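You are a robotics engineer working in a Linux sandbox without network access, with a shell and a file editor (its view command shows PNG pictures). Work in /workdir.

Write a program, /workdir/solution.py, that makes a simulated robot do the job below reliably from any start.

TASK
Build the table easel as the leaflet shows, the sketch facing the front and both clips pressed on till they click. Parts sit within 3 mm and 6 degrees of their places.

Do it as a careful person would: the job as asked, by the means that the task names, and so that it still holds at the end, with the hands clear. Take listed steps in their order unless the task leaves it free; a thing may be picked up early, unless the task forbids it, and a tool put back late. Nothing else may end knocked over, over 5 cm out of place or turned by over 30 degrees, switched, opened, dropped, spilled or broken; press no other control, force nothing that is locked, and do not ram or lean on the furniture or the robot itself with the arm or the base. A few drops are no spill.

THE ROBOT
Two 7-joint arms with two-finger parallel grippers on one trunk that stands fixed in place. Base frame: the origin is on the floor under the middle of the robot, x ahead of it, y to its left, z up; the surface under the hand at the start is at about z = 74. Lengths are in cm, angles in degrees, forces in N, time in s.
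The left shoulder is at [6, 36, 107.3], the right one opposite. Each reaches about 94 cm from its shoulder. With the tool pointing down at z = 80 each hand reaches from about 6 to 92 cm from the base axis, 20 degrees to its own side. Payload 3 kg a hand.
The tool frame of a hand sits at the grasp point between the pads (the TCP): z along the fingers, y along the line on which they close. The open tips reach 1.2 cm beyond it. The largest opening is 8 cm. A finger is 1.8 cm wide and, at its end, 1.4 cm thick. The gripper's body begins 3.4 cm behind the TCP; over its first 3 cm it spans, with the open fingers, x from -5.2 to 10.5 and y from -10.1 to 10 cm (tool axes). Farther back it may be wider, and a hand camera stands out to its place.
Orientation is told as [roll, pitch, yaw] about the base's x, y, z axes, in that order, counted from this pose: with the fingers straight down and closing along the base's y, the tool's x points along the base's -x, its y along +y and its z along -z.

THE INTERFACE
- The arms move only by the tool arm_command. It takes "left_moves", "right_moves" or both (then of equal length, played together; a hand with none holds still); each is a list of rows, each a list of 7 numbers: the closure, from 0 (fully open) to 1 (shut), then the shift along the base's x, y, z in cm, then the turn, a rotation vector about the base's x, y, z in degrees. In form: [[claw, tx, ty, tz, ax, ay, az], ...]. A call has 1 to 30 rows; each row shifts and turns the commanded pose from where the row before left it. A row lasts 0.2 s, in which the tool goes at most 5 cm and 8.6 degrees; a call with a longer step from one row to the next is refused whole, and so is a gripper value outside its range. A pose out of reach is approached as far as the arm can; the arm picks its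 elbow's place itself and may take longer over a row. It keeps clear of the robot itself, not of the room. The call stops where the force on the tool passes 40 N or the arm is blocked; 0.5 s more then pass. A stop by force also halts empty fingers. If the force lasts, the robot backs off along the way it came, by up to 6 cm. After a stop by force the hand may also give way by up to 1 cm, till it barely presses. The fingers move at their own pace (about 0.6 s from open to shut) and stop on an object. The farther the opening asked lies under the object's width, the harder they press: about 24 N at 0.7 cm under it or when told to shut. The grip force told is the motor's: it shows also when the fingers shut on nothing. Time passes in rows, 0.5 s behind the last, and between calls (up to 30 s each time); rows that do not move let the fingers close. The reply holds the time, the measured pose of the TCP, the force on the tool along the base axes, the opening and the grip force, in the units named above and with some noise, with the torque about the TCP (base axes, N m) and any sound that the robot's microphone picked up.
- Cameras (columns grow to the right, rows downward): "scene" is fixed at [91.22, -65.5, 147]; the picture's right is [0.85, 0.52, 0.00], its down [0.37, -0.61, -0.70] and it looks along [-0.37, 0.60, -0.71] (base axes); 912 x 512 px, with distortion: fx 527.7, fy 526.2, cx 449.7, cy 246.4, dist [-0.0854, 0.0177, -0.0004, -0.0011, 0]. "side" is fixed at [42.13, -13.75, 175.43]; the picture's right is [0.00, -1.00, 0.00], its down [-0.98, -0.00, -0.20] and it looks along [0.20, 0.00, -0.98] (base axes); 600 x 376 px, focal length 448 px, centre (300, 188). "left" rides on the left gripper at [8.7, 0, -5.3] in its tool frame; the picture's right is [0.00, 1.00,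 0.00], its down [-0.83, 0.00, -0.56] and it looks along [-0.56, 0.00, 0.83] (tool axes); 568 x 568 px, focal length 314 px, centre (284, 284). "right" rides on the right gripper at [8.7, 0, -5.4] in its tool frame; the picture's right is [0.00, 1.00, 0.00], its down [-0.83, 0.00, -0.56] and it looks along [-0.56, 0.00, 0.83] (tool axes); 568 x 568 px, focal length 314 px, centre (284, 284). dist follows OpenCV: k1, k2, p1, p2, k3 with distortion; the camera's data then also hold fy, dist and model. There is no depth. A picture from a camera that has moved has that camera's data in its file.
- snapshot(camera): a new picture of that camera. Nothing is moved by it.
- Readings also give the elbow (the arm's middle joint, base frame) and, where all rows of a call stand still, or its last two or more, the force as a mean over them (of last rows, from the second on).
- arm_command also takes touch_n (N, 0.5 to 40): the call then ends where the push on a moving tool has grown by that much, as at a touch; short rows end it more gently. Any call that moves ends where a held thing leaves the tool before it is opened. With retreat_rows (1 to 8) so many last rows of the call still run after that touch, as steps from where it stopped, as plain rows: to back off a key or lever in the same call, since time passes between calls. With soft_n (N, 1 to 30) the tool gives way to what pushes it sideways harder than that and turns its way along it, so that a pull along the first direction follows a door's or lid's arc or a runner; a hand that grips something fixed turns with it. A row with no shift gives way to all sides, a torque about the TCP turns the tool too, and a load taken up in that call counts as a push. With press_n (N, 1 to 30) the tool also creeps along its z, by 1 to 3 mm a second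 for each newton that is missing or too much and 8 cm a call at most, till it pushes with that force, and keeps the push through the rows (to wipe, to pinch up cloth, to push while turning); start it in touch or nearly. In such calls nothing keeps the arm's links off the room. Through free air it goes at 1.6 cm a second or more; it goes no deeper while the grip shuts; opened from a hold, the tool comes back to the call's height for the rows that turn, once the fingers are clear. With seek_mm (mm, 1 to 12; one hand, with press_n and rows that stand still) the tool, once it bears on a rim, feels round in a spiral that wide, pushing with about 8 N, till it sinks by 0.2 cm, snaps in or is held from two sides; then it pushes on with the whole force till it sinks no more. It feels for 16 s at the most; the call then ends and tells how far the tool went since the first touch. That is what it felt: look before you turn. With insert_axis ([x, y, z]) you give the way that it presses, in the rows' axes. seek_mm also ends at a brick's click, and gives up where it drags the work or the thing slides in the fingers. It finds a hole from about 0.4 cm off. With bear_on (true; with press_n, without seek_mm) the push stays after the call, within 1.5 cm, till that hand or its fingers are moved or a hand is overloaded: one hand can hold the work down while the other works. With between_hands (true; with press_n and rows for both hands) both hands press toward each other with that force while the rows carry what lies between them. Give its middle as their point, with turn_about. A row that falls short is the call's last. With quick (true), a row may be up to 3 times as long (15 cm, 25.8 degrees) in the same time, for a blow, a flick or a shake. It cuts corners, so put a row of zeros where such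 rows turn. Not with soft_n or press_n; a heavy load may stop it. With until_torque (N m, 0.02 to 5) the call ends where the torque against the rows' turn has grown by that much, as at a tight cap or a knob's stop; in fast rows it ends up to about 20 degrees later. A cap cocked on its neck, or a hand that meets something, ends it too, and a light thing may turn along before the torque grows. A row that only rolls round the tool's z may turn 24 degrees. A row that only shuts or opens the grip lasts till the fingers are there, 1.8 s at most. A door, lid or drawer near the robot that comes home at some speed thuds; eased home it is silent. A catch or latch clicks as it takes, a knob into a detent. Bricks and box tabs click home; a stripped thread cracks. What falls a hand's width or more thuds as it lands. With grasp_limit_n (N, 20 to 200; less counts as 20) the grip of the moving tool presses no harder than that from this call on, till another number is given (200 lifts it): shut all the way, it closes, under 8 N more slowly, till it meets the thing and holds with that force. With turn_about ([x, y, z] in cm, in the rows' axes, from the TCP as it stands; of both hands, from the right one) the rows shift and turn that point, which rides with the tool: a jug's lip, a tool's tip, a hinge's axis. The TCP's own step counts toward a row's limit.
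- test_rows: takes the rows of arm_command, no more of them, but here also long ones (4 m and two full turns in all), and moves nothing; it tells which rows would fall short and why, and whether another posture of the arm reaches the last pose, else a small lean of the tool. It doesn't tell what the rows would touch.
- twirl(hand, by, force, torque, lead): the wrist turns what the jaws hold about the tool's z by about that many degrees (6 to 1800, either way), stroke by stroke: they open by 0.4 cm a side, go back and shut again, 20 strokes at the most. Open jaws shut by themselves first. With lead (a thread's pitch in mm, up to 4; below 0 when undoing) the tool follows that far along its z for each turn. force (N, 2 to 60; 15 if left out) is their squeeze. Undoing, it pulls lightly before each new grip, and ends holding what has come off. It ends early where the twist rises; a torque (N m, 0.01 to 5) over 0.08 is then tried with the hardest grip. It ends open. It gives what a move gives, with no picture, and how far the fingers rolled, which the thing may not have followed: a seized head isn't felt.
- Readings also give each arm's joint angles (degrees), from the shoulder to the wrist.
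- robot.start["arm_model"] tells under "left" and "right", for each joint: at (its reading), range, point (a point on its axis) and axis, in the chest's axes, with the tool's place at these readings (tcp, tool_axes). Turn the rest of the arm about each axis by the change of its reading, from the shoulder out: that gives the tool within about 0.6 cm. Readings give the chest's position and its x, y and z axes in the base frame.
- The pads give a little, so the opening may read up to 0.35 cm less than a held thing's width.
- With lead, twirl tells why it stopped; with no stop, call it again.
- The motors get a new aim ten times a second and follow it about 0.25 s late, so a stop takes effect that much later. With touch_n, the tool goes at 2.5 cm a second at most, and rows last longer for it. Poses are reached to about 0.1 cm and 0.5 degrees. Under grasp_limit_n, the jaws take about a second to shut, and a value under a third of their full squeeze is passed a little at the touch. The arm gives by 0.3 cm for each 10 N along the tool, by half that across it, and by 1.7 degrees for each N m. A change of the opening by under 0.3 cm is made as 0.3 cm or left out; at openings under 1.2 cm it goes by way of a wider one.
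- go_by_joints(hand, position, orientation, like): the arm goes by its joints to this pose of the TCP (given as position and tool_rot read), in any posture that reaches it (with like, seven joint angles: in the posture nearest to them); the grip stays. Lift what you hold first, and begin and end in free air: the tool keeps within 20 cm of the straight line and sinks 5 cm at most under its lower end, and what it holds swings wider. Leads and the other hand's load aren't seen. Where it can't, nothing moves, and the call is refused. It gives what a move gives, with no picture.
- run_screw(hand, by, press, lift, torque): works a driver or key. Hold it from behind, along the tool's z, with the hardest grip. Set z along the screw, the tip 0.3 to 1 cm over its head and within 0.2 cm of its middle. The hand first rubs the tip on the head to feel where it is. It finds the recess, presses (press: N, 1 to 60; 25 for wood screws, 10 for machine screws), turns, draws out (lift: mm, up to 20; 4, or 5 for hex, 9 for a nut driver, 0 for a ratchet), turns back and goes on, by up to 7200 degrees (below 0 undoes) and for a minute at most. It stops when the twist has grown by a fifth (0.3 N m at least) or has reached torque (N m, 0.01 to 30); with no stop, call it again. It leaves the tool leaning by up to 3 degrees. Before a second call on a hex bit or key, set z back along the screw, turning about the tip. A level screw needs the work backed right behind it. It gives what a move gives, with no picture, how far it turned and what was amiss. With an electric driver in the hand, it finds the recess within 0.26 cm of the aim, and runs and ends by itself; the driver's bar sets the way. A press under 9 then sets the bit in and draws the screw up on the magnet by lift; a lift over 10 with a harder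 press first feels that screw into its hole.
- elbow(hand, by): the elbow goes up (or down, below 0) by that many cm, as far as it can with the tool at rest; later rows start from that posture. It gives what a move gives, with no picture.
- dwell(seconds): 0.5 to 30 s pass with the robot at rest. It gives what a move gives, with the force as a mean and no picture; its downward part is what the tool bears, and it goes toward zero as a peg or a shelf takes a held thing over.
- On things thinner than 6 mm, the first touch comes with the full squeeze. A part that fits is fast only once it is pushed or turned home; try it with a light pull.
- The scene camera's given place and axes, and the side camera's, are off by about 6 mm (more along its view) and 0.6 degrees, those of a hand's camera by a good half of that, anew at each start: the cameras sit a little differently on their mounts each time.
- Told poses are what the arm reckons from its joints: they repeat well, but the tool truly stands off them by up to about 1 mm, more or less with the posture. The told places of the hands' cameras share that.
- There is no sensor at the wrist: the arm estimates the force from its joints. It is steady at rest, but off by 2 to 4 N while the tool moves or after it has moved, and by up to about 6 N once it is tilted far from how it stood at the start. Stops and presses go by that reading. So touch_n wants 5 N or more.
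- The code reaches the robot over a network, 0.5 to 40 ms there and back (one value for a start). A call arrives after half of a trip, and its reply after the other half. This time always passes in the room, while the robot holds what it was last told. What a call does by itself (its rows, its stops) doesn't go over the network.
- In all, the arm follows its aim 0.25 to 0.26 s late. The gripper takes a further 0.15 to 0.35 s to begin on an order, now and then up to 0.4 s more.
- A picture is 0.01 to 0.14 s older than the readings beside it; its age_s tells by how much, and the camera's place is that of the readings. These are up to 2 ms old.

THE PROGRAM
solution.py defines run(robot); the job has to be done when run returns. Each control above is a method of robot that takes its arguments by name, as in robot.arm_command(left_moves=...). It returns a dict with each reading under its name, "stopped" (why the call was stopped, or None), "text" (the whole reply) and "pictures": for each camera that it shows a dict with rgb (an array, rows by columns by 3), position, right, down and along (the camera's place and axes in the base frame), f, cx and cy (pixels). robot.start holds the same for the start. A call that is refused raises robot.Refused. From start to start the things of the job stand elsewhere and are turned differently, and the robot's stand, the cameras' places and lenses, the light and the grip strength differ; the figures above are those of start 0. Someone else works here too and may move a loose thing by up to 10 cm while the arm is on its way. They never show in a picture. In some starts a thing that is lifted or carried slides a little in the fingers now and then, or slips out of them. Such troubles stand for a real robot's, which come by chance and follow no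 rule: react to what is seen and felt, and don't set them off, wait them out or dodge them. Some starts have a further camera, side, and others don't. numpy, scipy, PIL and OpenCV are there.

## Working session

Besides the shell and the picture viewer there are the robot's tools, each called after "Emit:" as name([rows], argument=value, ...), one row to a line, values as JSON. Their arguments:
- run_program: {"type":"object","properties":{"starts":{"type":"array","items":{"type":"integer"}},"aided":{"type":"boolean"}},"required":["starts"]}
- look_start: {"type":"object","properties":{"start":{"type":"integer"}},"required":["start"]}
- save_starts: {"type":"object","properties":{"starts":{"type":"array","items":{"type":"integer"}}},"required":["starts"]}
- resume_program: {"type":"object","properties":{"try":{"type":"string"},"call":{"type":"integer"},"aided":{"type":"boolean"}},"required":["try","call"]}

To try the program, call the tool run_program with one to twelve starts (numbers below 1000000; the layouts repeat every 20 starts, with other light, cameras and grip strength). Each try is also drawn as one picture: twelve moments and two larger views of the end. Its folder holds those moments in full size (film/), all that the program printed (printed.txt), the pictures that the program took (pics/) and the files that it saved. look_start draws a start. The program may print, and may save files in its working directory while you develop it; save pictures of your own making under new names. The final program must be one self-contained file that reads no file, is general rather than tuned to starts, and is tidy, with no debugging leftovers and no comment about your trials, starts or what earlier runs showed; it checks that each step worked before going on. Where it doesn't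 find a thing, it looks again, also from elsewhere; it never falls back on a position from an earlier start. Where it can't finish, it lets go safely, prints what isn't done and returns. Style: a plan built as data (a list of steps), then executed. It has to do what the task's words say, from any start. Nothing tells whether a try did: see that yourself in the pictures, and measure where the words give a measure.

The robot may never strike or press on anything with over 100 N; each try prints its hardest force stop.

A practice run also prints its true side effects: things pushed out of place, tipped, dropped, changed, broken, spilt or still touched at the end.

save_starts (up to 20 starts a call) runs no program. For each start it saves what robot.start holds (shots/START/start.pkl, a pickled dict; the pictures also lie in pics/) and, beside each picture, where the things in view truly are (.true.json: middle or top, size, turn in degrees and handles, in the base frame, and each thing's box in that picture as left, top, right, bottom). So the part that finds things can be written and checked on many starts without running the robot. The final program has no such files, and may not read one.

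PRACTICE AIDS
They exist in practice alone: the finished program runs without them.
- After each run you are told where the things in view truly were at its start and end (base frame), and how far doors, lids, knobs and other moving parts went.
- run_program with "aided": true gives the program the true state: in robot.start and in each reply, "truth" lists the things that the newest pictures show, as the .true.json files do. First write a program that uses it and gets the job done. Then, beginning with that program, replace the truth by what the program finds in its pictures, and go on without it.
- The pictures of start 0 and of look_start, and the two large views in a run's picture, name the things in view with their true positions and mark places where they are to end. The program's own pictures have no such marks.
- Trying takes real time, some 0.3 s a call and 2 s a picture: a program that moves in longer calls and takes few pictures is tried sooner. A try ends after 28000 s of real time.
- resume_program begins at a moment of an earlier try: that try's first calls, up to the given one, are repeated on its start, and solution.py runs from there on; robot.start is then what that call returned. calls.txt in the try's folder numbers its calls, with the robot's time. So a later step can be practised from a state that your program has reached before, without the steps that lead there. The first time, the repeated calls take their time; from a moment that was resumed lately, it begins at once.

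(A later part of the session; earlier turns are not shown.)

View /workdir/tmp/s245.png

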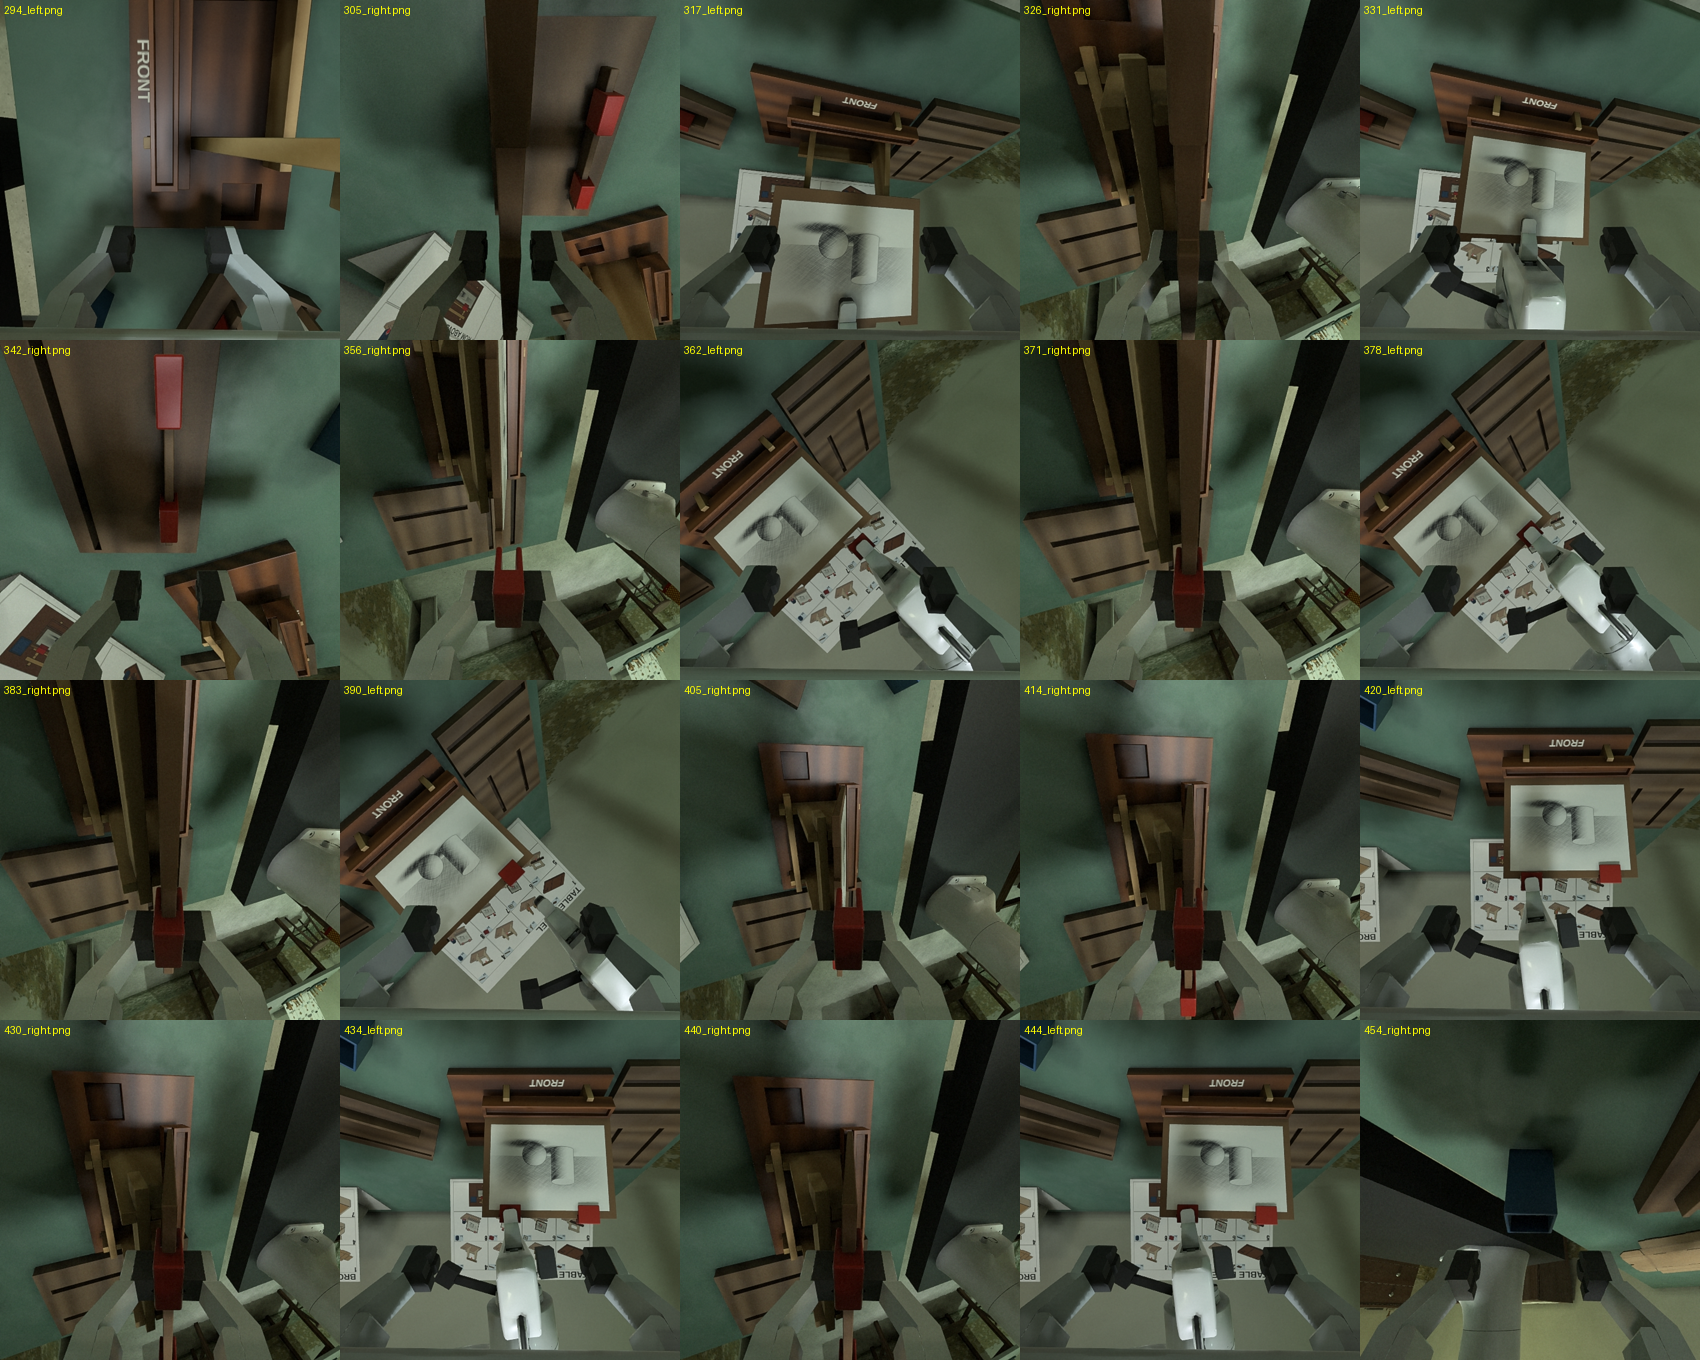

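View /workdir/tmp/labels_057_0.png

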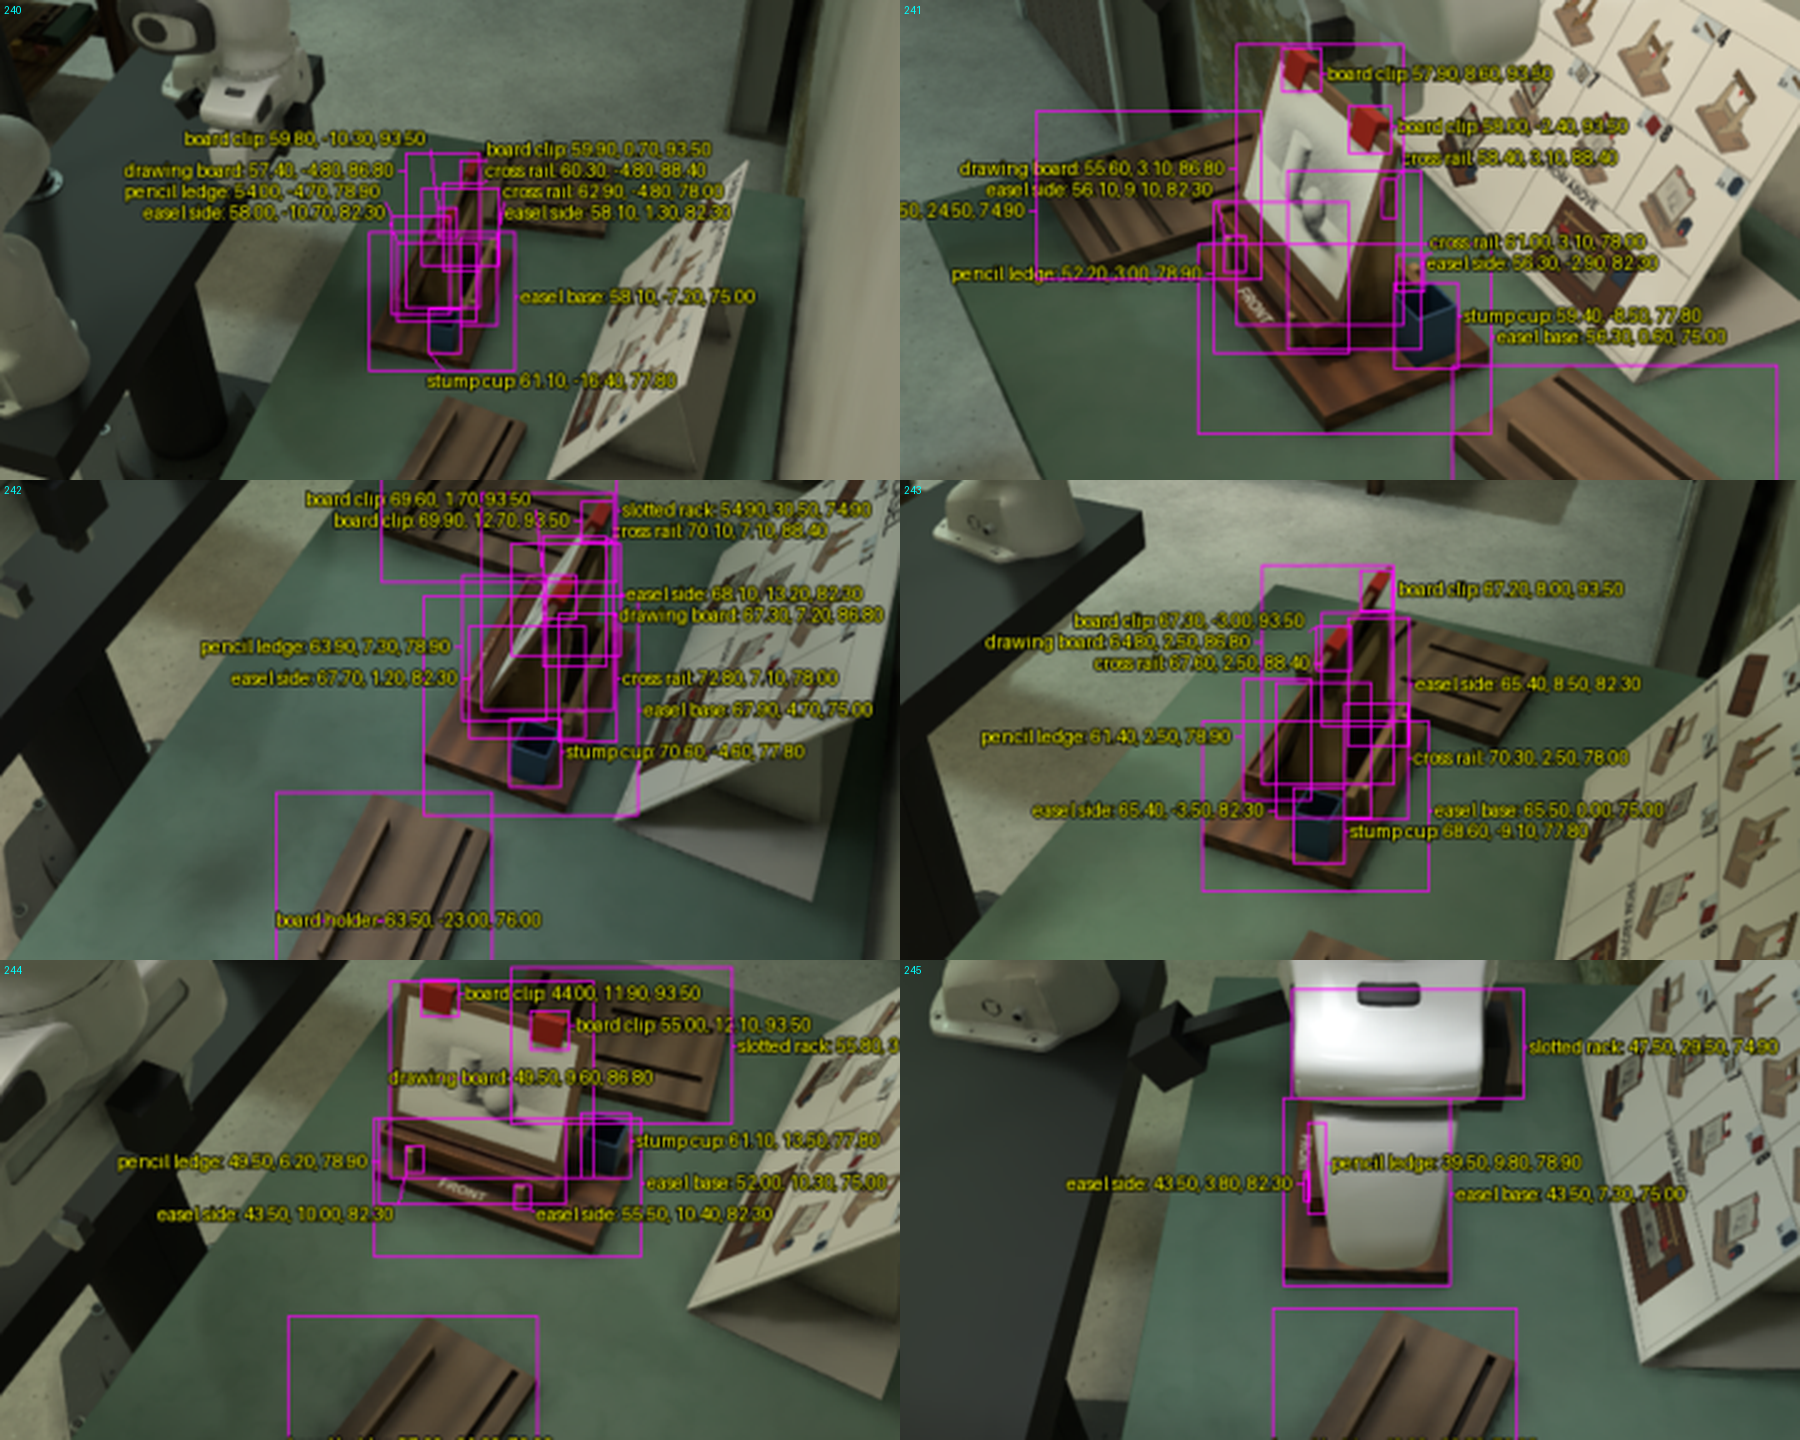

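View /workdir/tmp/labels_057_1.png

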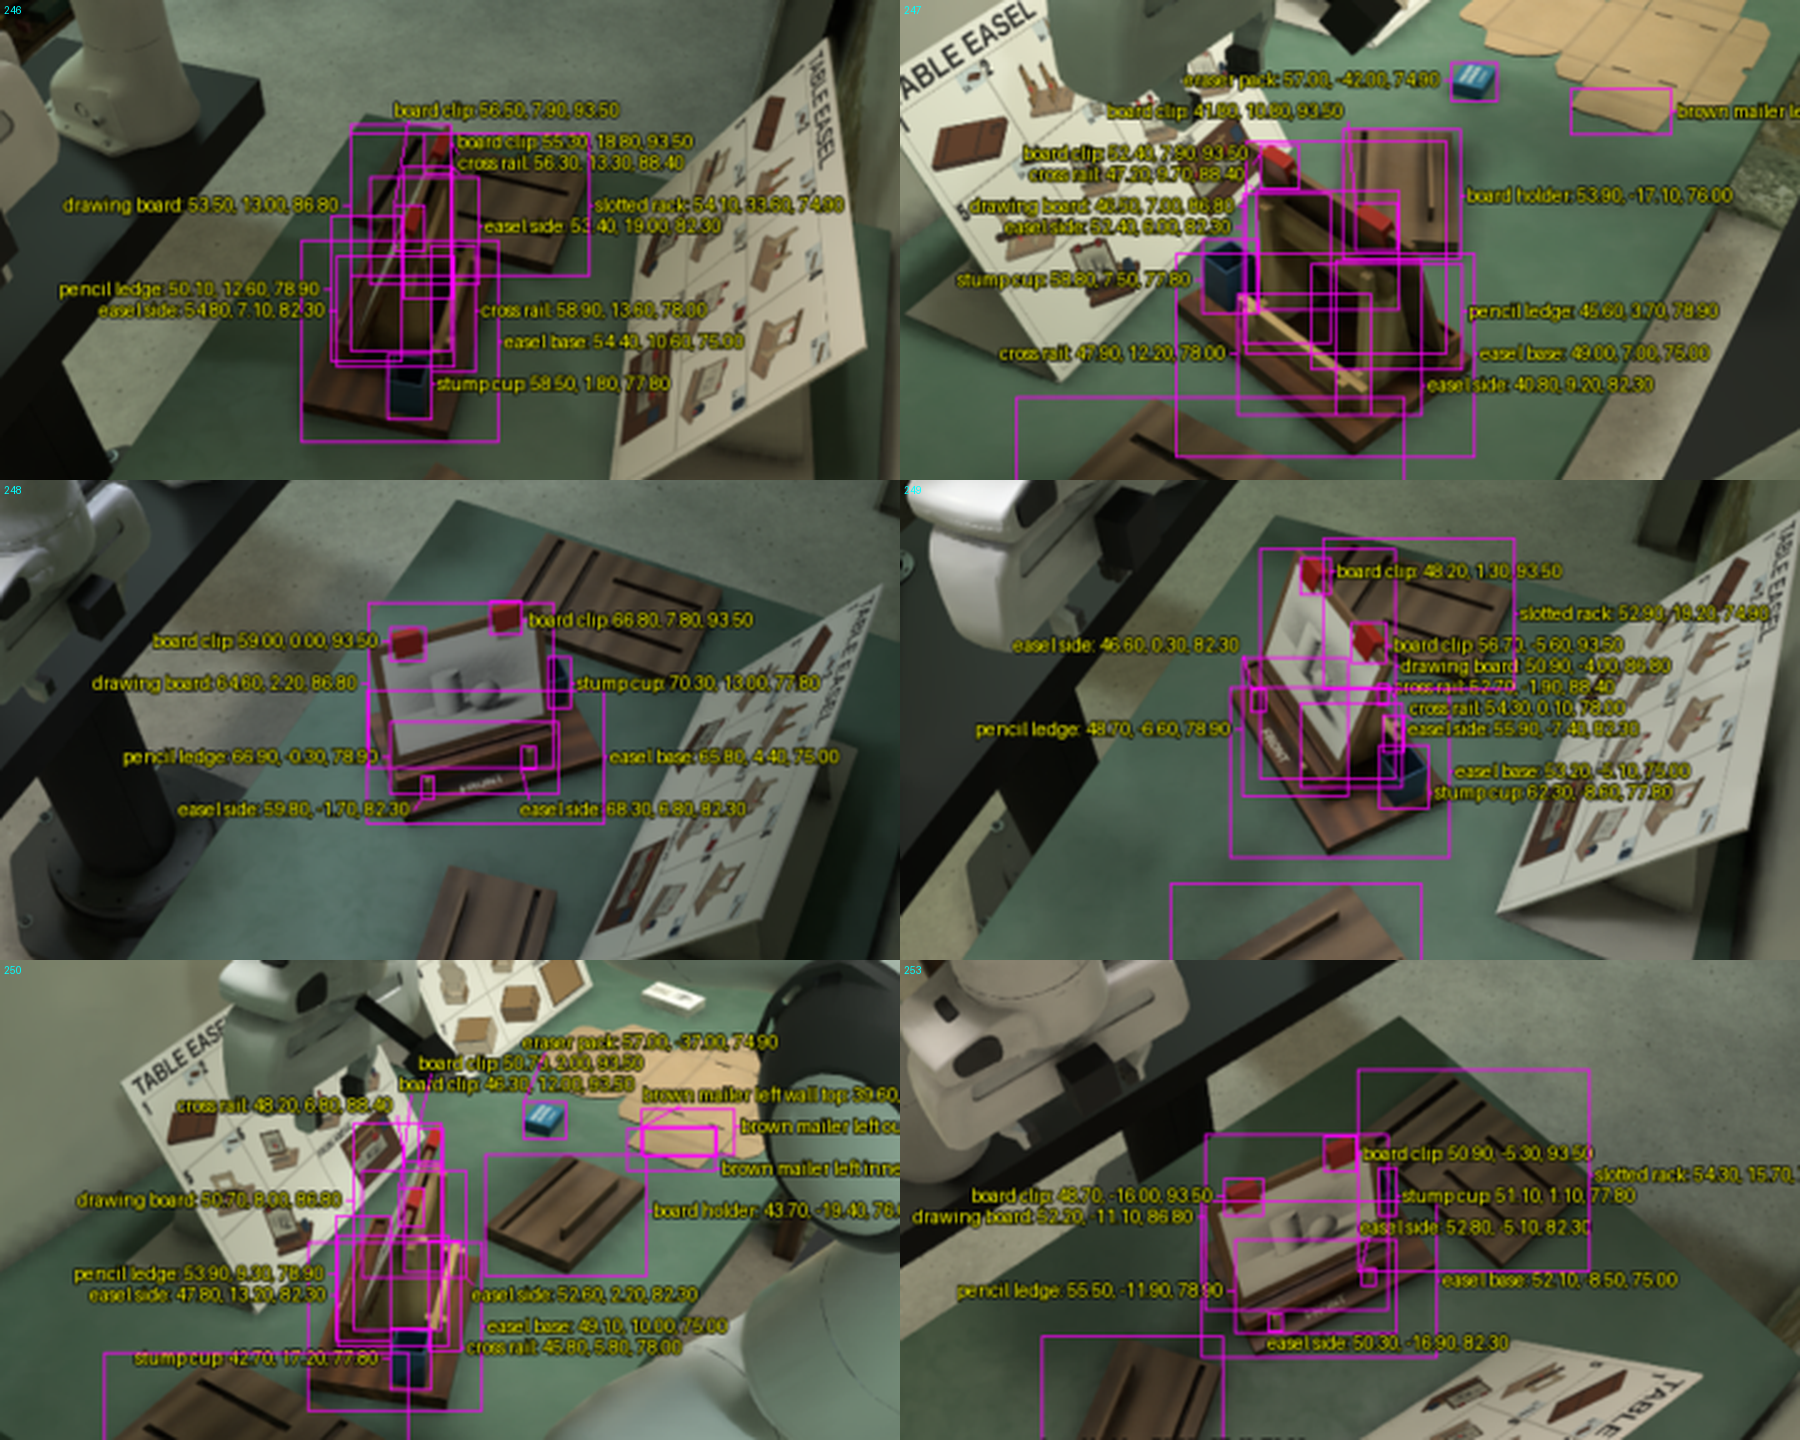

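```bash
cd /workdir; python3 - <<'E'
import numpy as np
s=np.sin(np.radians(18.6)); c=np.cos(np.radians(18.6))
by=-2.66-0.3*c
seat=dict(sl=(-8.5,0),sr=(3.5,0),lo=(-2.5,4.8),top=(-2.5,2.2),le=(-2.5,-3.95),cup=(9.2,3.0),bo=(-2.5,by+7.0*s),cl=(-8,by+14.2*s),cr=(3,by+14.2*s))
D={
240:dict(b=(58.1,-7.2),sl=(58.1,1.3),sr=(58.0,-10.7),lo=(62.9,-4.8),top=(60.3,-4.8),le=(54.0,-4.7),cup=(61.1,-16.4),bo=(57.4,-4.8),cl=(59.9,.7),cr=(59.8,-10.3)),
241:dict(b=(56.3,.6),sl=(56.1,9.1),sr=(56.3,-2.9),lo=(61.0,3.1),top=(58.4,3.1),le=(52.2,3.0),cup=(59.4,-8.5),bo=(55.6,3.1),cl=(57.9,8.6),cr=(58.0,-2.4)),
242:dict(b=(67.9,4.7),sl=(68.1,13.2),sr=(67.7,1.2),lo=(72.8,7.1),top=(70.1,7.1),le=(63.9,7.3),cup=(70.6,-4.6),bo=(67.3,7.2),cl=(69.9,12.7),cr=(69.6,1.7)),
243:dict(b=(65.5,0),sl=(65.4,8.5),sr=(65.4,-3.5),lo=(70.3,2.5),top=(67.6,2.5),le=(61.4,2.5),cup=(68.6,-9.1),bo=(64.8,2.5),cl=(67.2,8.0),cr=(67.3,-3.0)),
244:dict(b=(52.0,10.3),sl=(43.5,10.0),sr=(55.5,10.4),le=(49.5,6.2),cup=(61.1,13.5),bo=(49.5,9.6),cl=(44.0,11.9),cr=(55.0,12.1)),
245:dict(b=(43.5,7.3),sr=(43.5,3.8),le=(39.5,9.8),cup=(46.6,-1.9),lo=(48.3,9.8),bo=(42.9,9.8)),
246:dict(b=(54.4,10.6),sl=(53.4,19.0),sr=(54.8,7.1),lo=(58.9,13.6),top=(56.3,13.3),le=(50.1,12.6),cup=(58.5,1.8),bo=(53.5,13.0),cl=(55.3,18.8),cr=(56.5,7.9)),
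247:dict(b=(49.0,7.0),sl=(40.8,9.2),sr=(52.4,6.0),lo=(47.9,12.2),top=(47.2,9.7),le=(45.6,3.7),cup=(58.8,7.5),bo=(46.5,7.0),cl=(41.8,10.8),cr=(52.4,7.9)),
248:dict(b=(65.8,4.4),sl=(59.8,-1.7),sr=(68.3,6.8),lo=(60.7,5.9),top=(62.5,4.1),le=(66.9,-.3),cup=(70.3,13.0),bo=(64.6,2.2),cl=(59.0,0),cr=(66.8,7.8)),
249:dict(b=(53.2,-5.1),sl=(46.6,.3),sr=(55.9,-7.4),lo=(54.3,.1),top=(52.7,-1.9),le=(48.7,-6.6),cup=(62.3,-8.6),bo=(50.9,-4.0),cl=(48.2,1.3),cr=(56.7,-5.6)),
250:dict(b=(49.1,10.0),sl=(52.6,2.2),sr=(47.8,13.2),lo=(45.8,5.8),top=(48.2,6.8),le=(53.9,9.3),cup=(42.7,17.2),bo=(50.7,8.0),cl=(50.7,2.0),cr=(46.3,12.0)),
253:dict(b=(52.1,-8.5),sl=(50.3,-16.9),sr=(52.8,-5.1),lo=(46.9,-9.9),top=(49.4,-10.5),le=(55.5,-11.9),cup=(51.1,1.1),bo=(52.2,-11.1),cl=(48.7,-16.0),cr=(50.9,-5.3)),
}
for k,d in D.items():
    b=complex(*d.pop('b'))
    r=sum((complex(*p)-b)*np.conj(complex(*seat[n])) for n,p in d.items() if n in('sl','sr','cup','lo','top')); r/=abs(r)
    o={n:abs((complex(*p)-b)/r-complex(*seat[n]))*10 for n,p in d.items()}
    print(k,'max %.1f mm'%max(o.values()),' '.join(f'{n}:{v:.1f}' for n,v in o.items()))
E
cmp solution.py runs/057_start253/solution.py && echo unchanged
```

```text
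240 max 2.0 mm sl:0.4 sr:0.8 lo:0.8 top:0.9 le:1.6 cup:0.5 bo:1.0 cl:2.0 cr:1.6
241 max 1.4 mm sl:0.7 sr:0.6 lo:1.0 top:0.7 le:1.2 cup:0.7 bo:0.5 cl:1.4 cr:0.7
242 max 2.1 mm sl:0.5 sr:1.0 lo:0.5 top:0.8 le:1.3 cup:0.3 bo:0.4 cl:1.9 cr:2.1
243 max 1.9 mm sl:0.2 sr:1.3 lo:0.5 top:0.8 le:1.3 cup:0.7 bo:0.3 cl:1.9 cr:1.9
244 max 2.5 mm sl:0.6 sr:0.0 le:1.4 cup:0.6 bo:0.8 cl:2.5 cr:1.4
245 max 1.3 mm sr:0.2 le:0.4 cup:0.4 lo:0.4 bo:1.3
246 max 2.7 mm sl:0.4 sr:0.3 lo:0.5 top:0.4 le:0.9 cup:0.5 bo:1.0 cl:2.7 cr:2.0
247 max 2.0 mm sl:0.3 sr:0.8 lo:1.0 top:0.9 le:1.5 cup:1.4 bo:1.0 cl:2.0 cr:1.8
248 max 1.6 mm sl:0.9 sr:0.8 lo:1.4 top:0.9 le:1.6 cup:1.2 bo:1.0 cl:1.4 cr:1.6
249 max 2.5 mm sl:0.3 sr:0.8 lo:1.0 top:0.9 le:0.7 cup:0.8 bo:1.1 cl:2.1 cr:2.5
250 max 2.0 mm sl:0.6 sr:1.2 lo:0.8 top:1.0 le:1.8 cup:0.7 bo:0.6 cl:2.0 cr:1.7
253 max 2.9 mm sl:0.9 sr:0.4 lo:0.4 top:0.3 le:1.4 cup:0.2 bo:0.7 cl:1.7 cr:2.9
unchanged
```

```bash
cd /workdir; grep -n -A7 -E "^(CLIP|BOARD|LEDGE) *=" solution.py | cut -c1-170; f=$(ls shots/*/pics/*scene*.true.json | head -1); python3 -c "
import json;d=json.load(open('$f'))
d=d if isinstance(d,list) else d.get('things',d)
for t in d:
    if any(w in str(t)[:80] for w in('clip','drawing','ledge')): print(str(t)[:230])"
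```

```text
233:LEDGE = Kind("ledge", "red wood", flipped(carved(around(0, 19), around(0, 2.9), 1.6, [
234-    (around(x, 1.06), around(0, 2.9), 1.0) for x in (-6, 6)]), 1.6)
235-    + [b + (0, 0, 1.6) for b in carved(around(0, 19), (-1.45, 0.55), 0.7, [
236-        (around(0, 18.05), (-1.1, 0.2), 0.0)])])
237:BOARD = Kind("board", "brown wood", carved(around(0, 19), around(0, 0.6), 15.5, [
238-    (around(x, 3.2), around(0, 0.6), 15.0) for x in (-5.5, 5.5)]),
239-    sheet=block(around(0, 17.1), (-0.33, -0.29), (1.5, 14.45)), rounding=0.02)
240:CLIP = Kind("clip", "red", flipped(carved(around(0, 3), around(0, 1.3), 2.6, [
241-    (around(0, 3), around(0, 0.7), 1.2)]), 2.6), symmetry=2, rounding=0.12)
242-CUP = Kind("cup", "blue", carved(around(0, 3.6), around(0, 3.6), 6.0, [
243-    (around(0, 3.1), around(0, 3.1), 0.3)]), symmetry=4)
244-RACK = Kind("rack", "dark wood", carved(around(0, 17), around(0, 25), 1.8, [
245-    *((around(x, 1.04), around(5, 12.2), 0.6) for x in (-4, 4)),
246-    *((around(0, 16.2), around(y, 1.04), 0.8) for y in (-5, -10))]))
247-HOLDER = Kind("holder", "dark wood", carved(around(0, 20), around(0, 12), 2.0, [
{'name': 'pencil ledge', 'centre': [46.8, -13.2, 75.1], 'size': [19.0, 2.9, 2.3], 'yaw': 94.0, 'tilt': 0, 'foot_top_z': [74.0, 76.3], 'box': [350, 225, 419, 301]}
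{'name': 'drawing board', 'centre': [72.6, -37.2, 82.2], 'size': [19.0, 0.6, 15.5], 'yaw': -98.0, 'tilt': 0, 'foot_top_z': [74.5, 90.0], 'box': [374, 329, 481, 482]}
{'name': 'board clip', 'centre': [66.1, -32.3, 77.9], 'size': [3.0, 1.3, 2.6], 'yaw': -98.0, 'tilt': 0, 'foot_top_z': [76.6, 79.2], 'box': [403, 362, 423, 388]}
{'name': 'board clip', 'centre': [64.9, -40.2, 77.9], 'size': [3.0, 1.3, 2.6], 'yaw': -98.0, 'tilt': 0, 'foot_top_z': [76.6, 79.2], 'box': [364, 398, 386, 426]}
```

```bash
cd /workdir; python3 - <<'E'
import numpy as np
s=np.sin(np.radians(18.6)); c=np.cos(np.radians(18.6))
by=-2.66-0.3*c; bz=74+5.4+0.3*s
Lb,Lc=15.5/2,13.52+2.6/2
print('expected heights: board %.2f clip %.2f'%(bz+Lb*c,bz+Lc*c))
seat=dict(sl=(-8.5,0),sr=(3.5,0),lo=(-2.5,4.8),top=(-2.5,2.2),le=(-2.5,-3.95),cup=(9.2,3.0),bo=(-2.5,by+Lb*s),cl=(-8,by+Lc*s),cr=(3,by+Lc*s))
D={
240:dict(b=(58.1,-7.2),sl=(58.1,1.3),sr=(58.0,-10.7),lo=(62.9,-4.8),top=(60.3,-4.8),le=(54.0,-4.7),cup=(61.1,-16.4),bo=(57.4,-4.8),cl=(59.9,.7),cr=(59.8,-10.3)),
241:dict(b=(56.3,.6),sl=(56.1,9.1),sr=(56.3,-2.9),lo=(61.0,3.1),top=(58.4,3.1),le=(52.2,3.0),cup=(59.4,-8.5),bo=(55.6,3.1),cl=(57.9,8.6),cr=(58.0,-2.4)),
242:dict(b=(67.9,4.7),sl=(68.1,13.2),sr=(67.7,1.2),lo=(72.8,7.1),top=(70.1,7.1),le=(63.9,7.3),cup=(70.6,-4.6),bo=(67.3,7.2),cl=(69.9,12.7),cr=(69.6,1.7)),
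243:dict(b=(65.5,0),sl=(65.4,8.5),sr=(65.4,-3.5),lo=(70.3,2.5),top=(67.6,2.5),le=(61.4,2.5),cup=(68.6,-9.1),bo=(64.8,2.5),cl=(67.2,8.0),cr=(67.3,-3.0)),
244:dict(b=(52.0,10.3),sl=(43.5,10.0),sr=(55.5,10.4),le=(49.5,6.2),cup=(61.1,13.5),bo=(49.5,9.6),cl=(44.0,11.9),cr=(55.0,12.1)),
245:dict(b=(43.5,7.3),sr=(43.5,3.8),le=(39.5,9.8),cup=(46.6,-1.9),lo=(48.3,9.8),bo=(42.9,9.8)),
246:dict(b=(54.4,10.6),sl=(53.4,19.0),sr=(54.8,7.1),lo=(58.9,13.6),top=(56.3,13.3),le=(50.1,12.6),cup=(58.5,1.8),bo=(53.5,13.0),cl=(55.3,18.8),cr=(56.5,7.9)),
247:dict(b=(49.0,7.0),sl=(40.8,9.2),sr=(52.4,6.0),lo=(47.9,12.2),top=(47.2,9.7),le=(45.6,3.7),cup=(58.8,7.5),bo=(46.5,7.0),cl=(41.8,10.8),cr=(52.4,7.9)),
248:dict(b=(65.8,4.4),sl=(59.8,-1.7),sr=(68.3,6.8),lo=(60.7,5.9),top=(62.5,4.1),le=(66.9,-.3),cup=(70.3,13.0),bo=(64.6,2.2),cl=(59.0,0),cr=(66.8,7.8)),
249:dict(b=(53.2,-5.1),sl=(46.6,.3),sr=(55.9,-7.4),lo=(54.3,.1),top=(52.7,-1.9),le=(48.7,-6.6),cup=(62.3,-8.6),bo=(50.9,-4.0),cl=(48.2,1.3),cr=(56.7,-5.6)),
250:dict(b=(49.1,10.0),sl=(52.6,2.2),sr=(47.8,13.2),lo=(45.8,5.8),top=(48.2,6.8),le=(53.9,9.3),cup=(42.7,17.2),bo=(50.7,8.0),cl=(50.7,2.0),cr=(46.3,12.0)),
253:dict(b=(52.1,-8.5),sl=(50.3,-16.9),sr=(52.8,-5.1),lo=(46.9,-9.9),top=(49.4,-10.5),le=(55.5,-11.9),cup=(51.1,1.1),bo=(52.2,-11.1),cl=(48.7,-16.0),cr=(50.9,-5.3)),
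}
for k,d in D.items():
    b=complex(*d.pop('b'))
    r=sum((complex(*p)-b)*np.conj(complex(*seat[n])) for n,p in d.items() if n in('sl','sr','cup','lo','top')); r/=abs(r)
    o={n:((complex(*p)-b)/r-complex(*seat[n]))*10 for n,p in d.items()}
    print(k,'max %.1f mm'%max(map(abs,o.values())),' '.join(f'{n}:({v.real:+.1f},{v.imag:+.1f})' for n,v in o.items() if n in('le','bo','cl','cr')))
E
```

```text
expected heights: board 86.84 clip 93.54
240 max 2.6 mm le:(+0.2,-1.6) bo:(+1.0,-2.4) cl:(+0.9,-0.2) cr:(+0.9,-0.7)
241 max 1.9 mm le:(+0.4,-1.1) bo:(-0.1,-1.9) cl:(+0.3,-0.6) cr:(+0.3,-1.3)
242 max 2.0 mm le:(+0.2,-1.2) bo:(+0.2,-2.0) cl:(-0.6,-0.2) cr:(-0.5,+0.0)
243 max 2.1 mm le:(-0.4,-1.3) bo:(-0.1,-2.0) cl:(+0.2,-0.1) cr:(+0.2,-0.1)
244 max 1.6 mm le:(-1.2,-0.8) bo:(-0.2,-1.6) cl:(+0.5,+0.4) cr:(+0.5,-0.7)
245 max 1.1 mm le:(-0.3,-0.3) bo:(-0.0,-1.1)
246 max 1.4 mm le:(+0.1,-0.9) bo:(+0.1,-1.4) cl:(-0.4,+0.7) cr:(-0.7,-0.1)
247 max 2.0 mm le:(+0.9,-1.3) bo:(+0.9,-1.8) cl:(+0.6,-0.1) cr:(+0.4,-0.2)
248 max 2.5 mm le:(-0.5,-1.5) bo:(+1.0,-2.3) cl:(+0.8,-0.8) cr:(+1.1,-0.9)
249 max 1.4 mm le:(-0.3,-0.6) bo:(+0.2,-1.3) cl:(+0.8,+0.0) cr:(+0.2,+0.5)
250 max 1.8 mm le:(-0.8,-1.6) bo:(+0.2,-1.8) cl:(+0.4,-0.0) cr:(-0.4,-0.3)
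253 max 1.7 mm le:(-1.1,-0.9) bo:(-0.2,-1.7) cl:(-0.5,-0.3) cr:(-1.2,+0.6)
```

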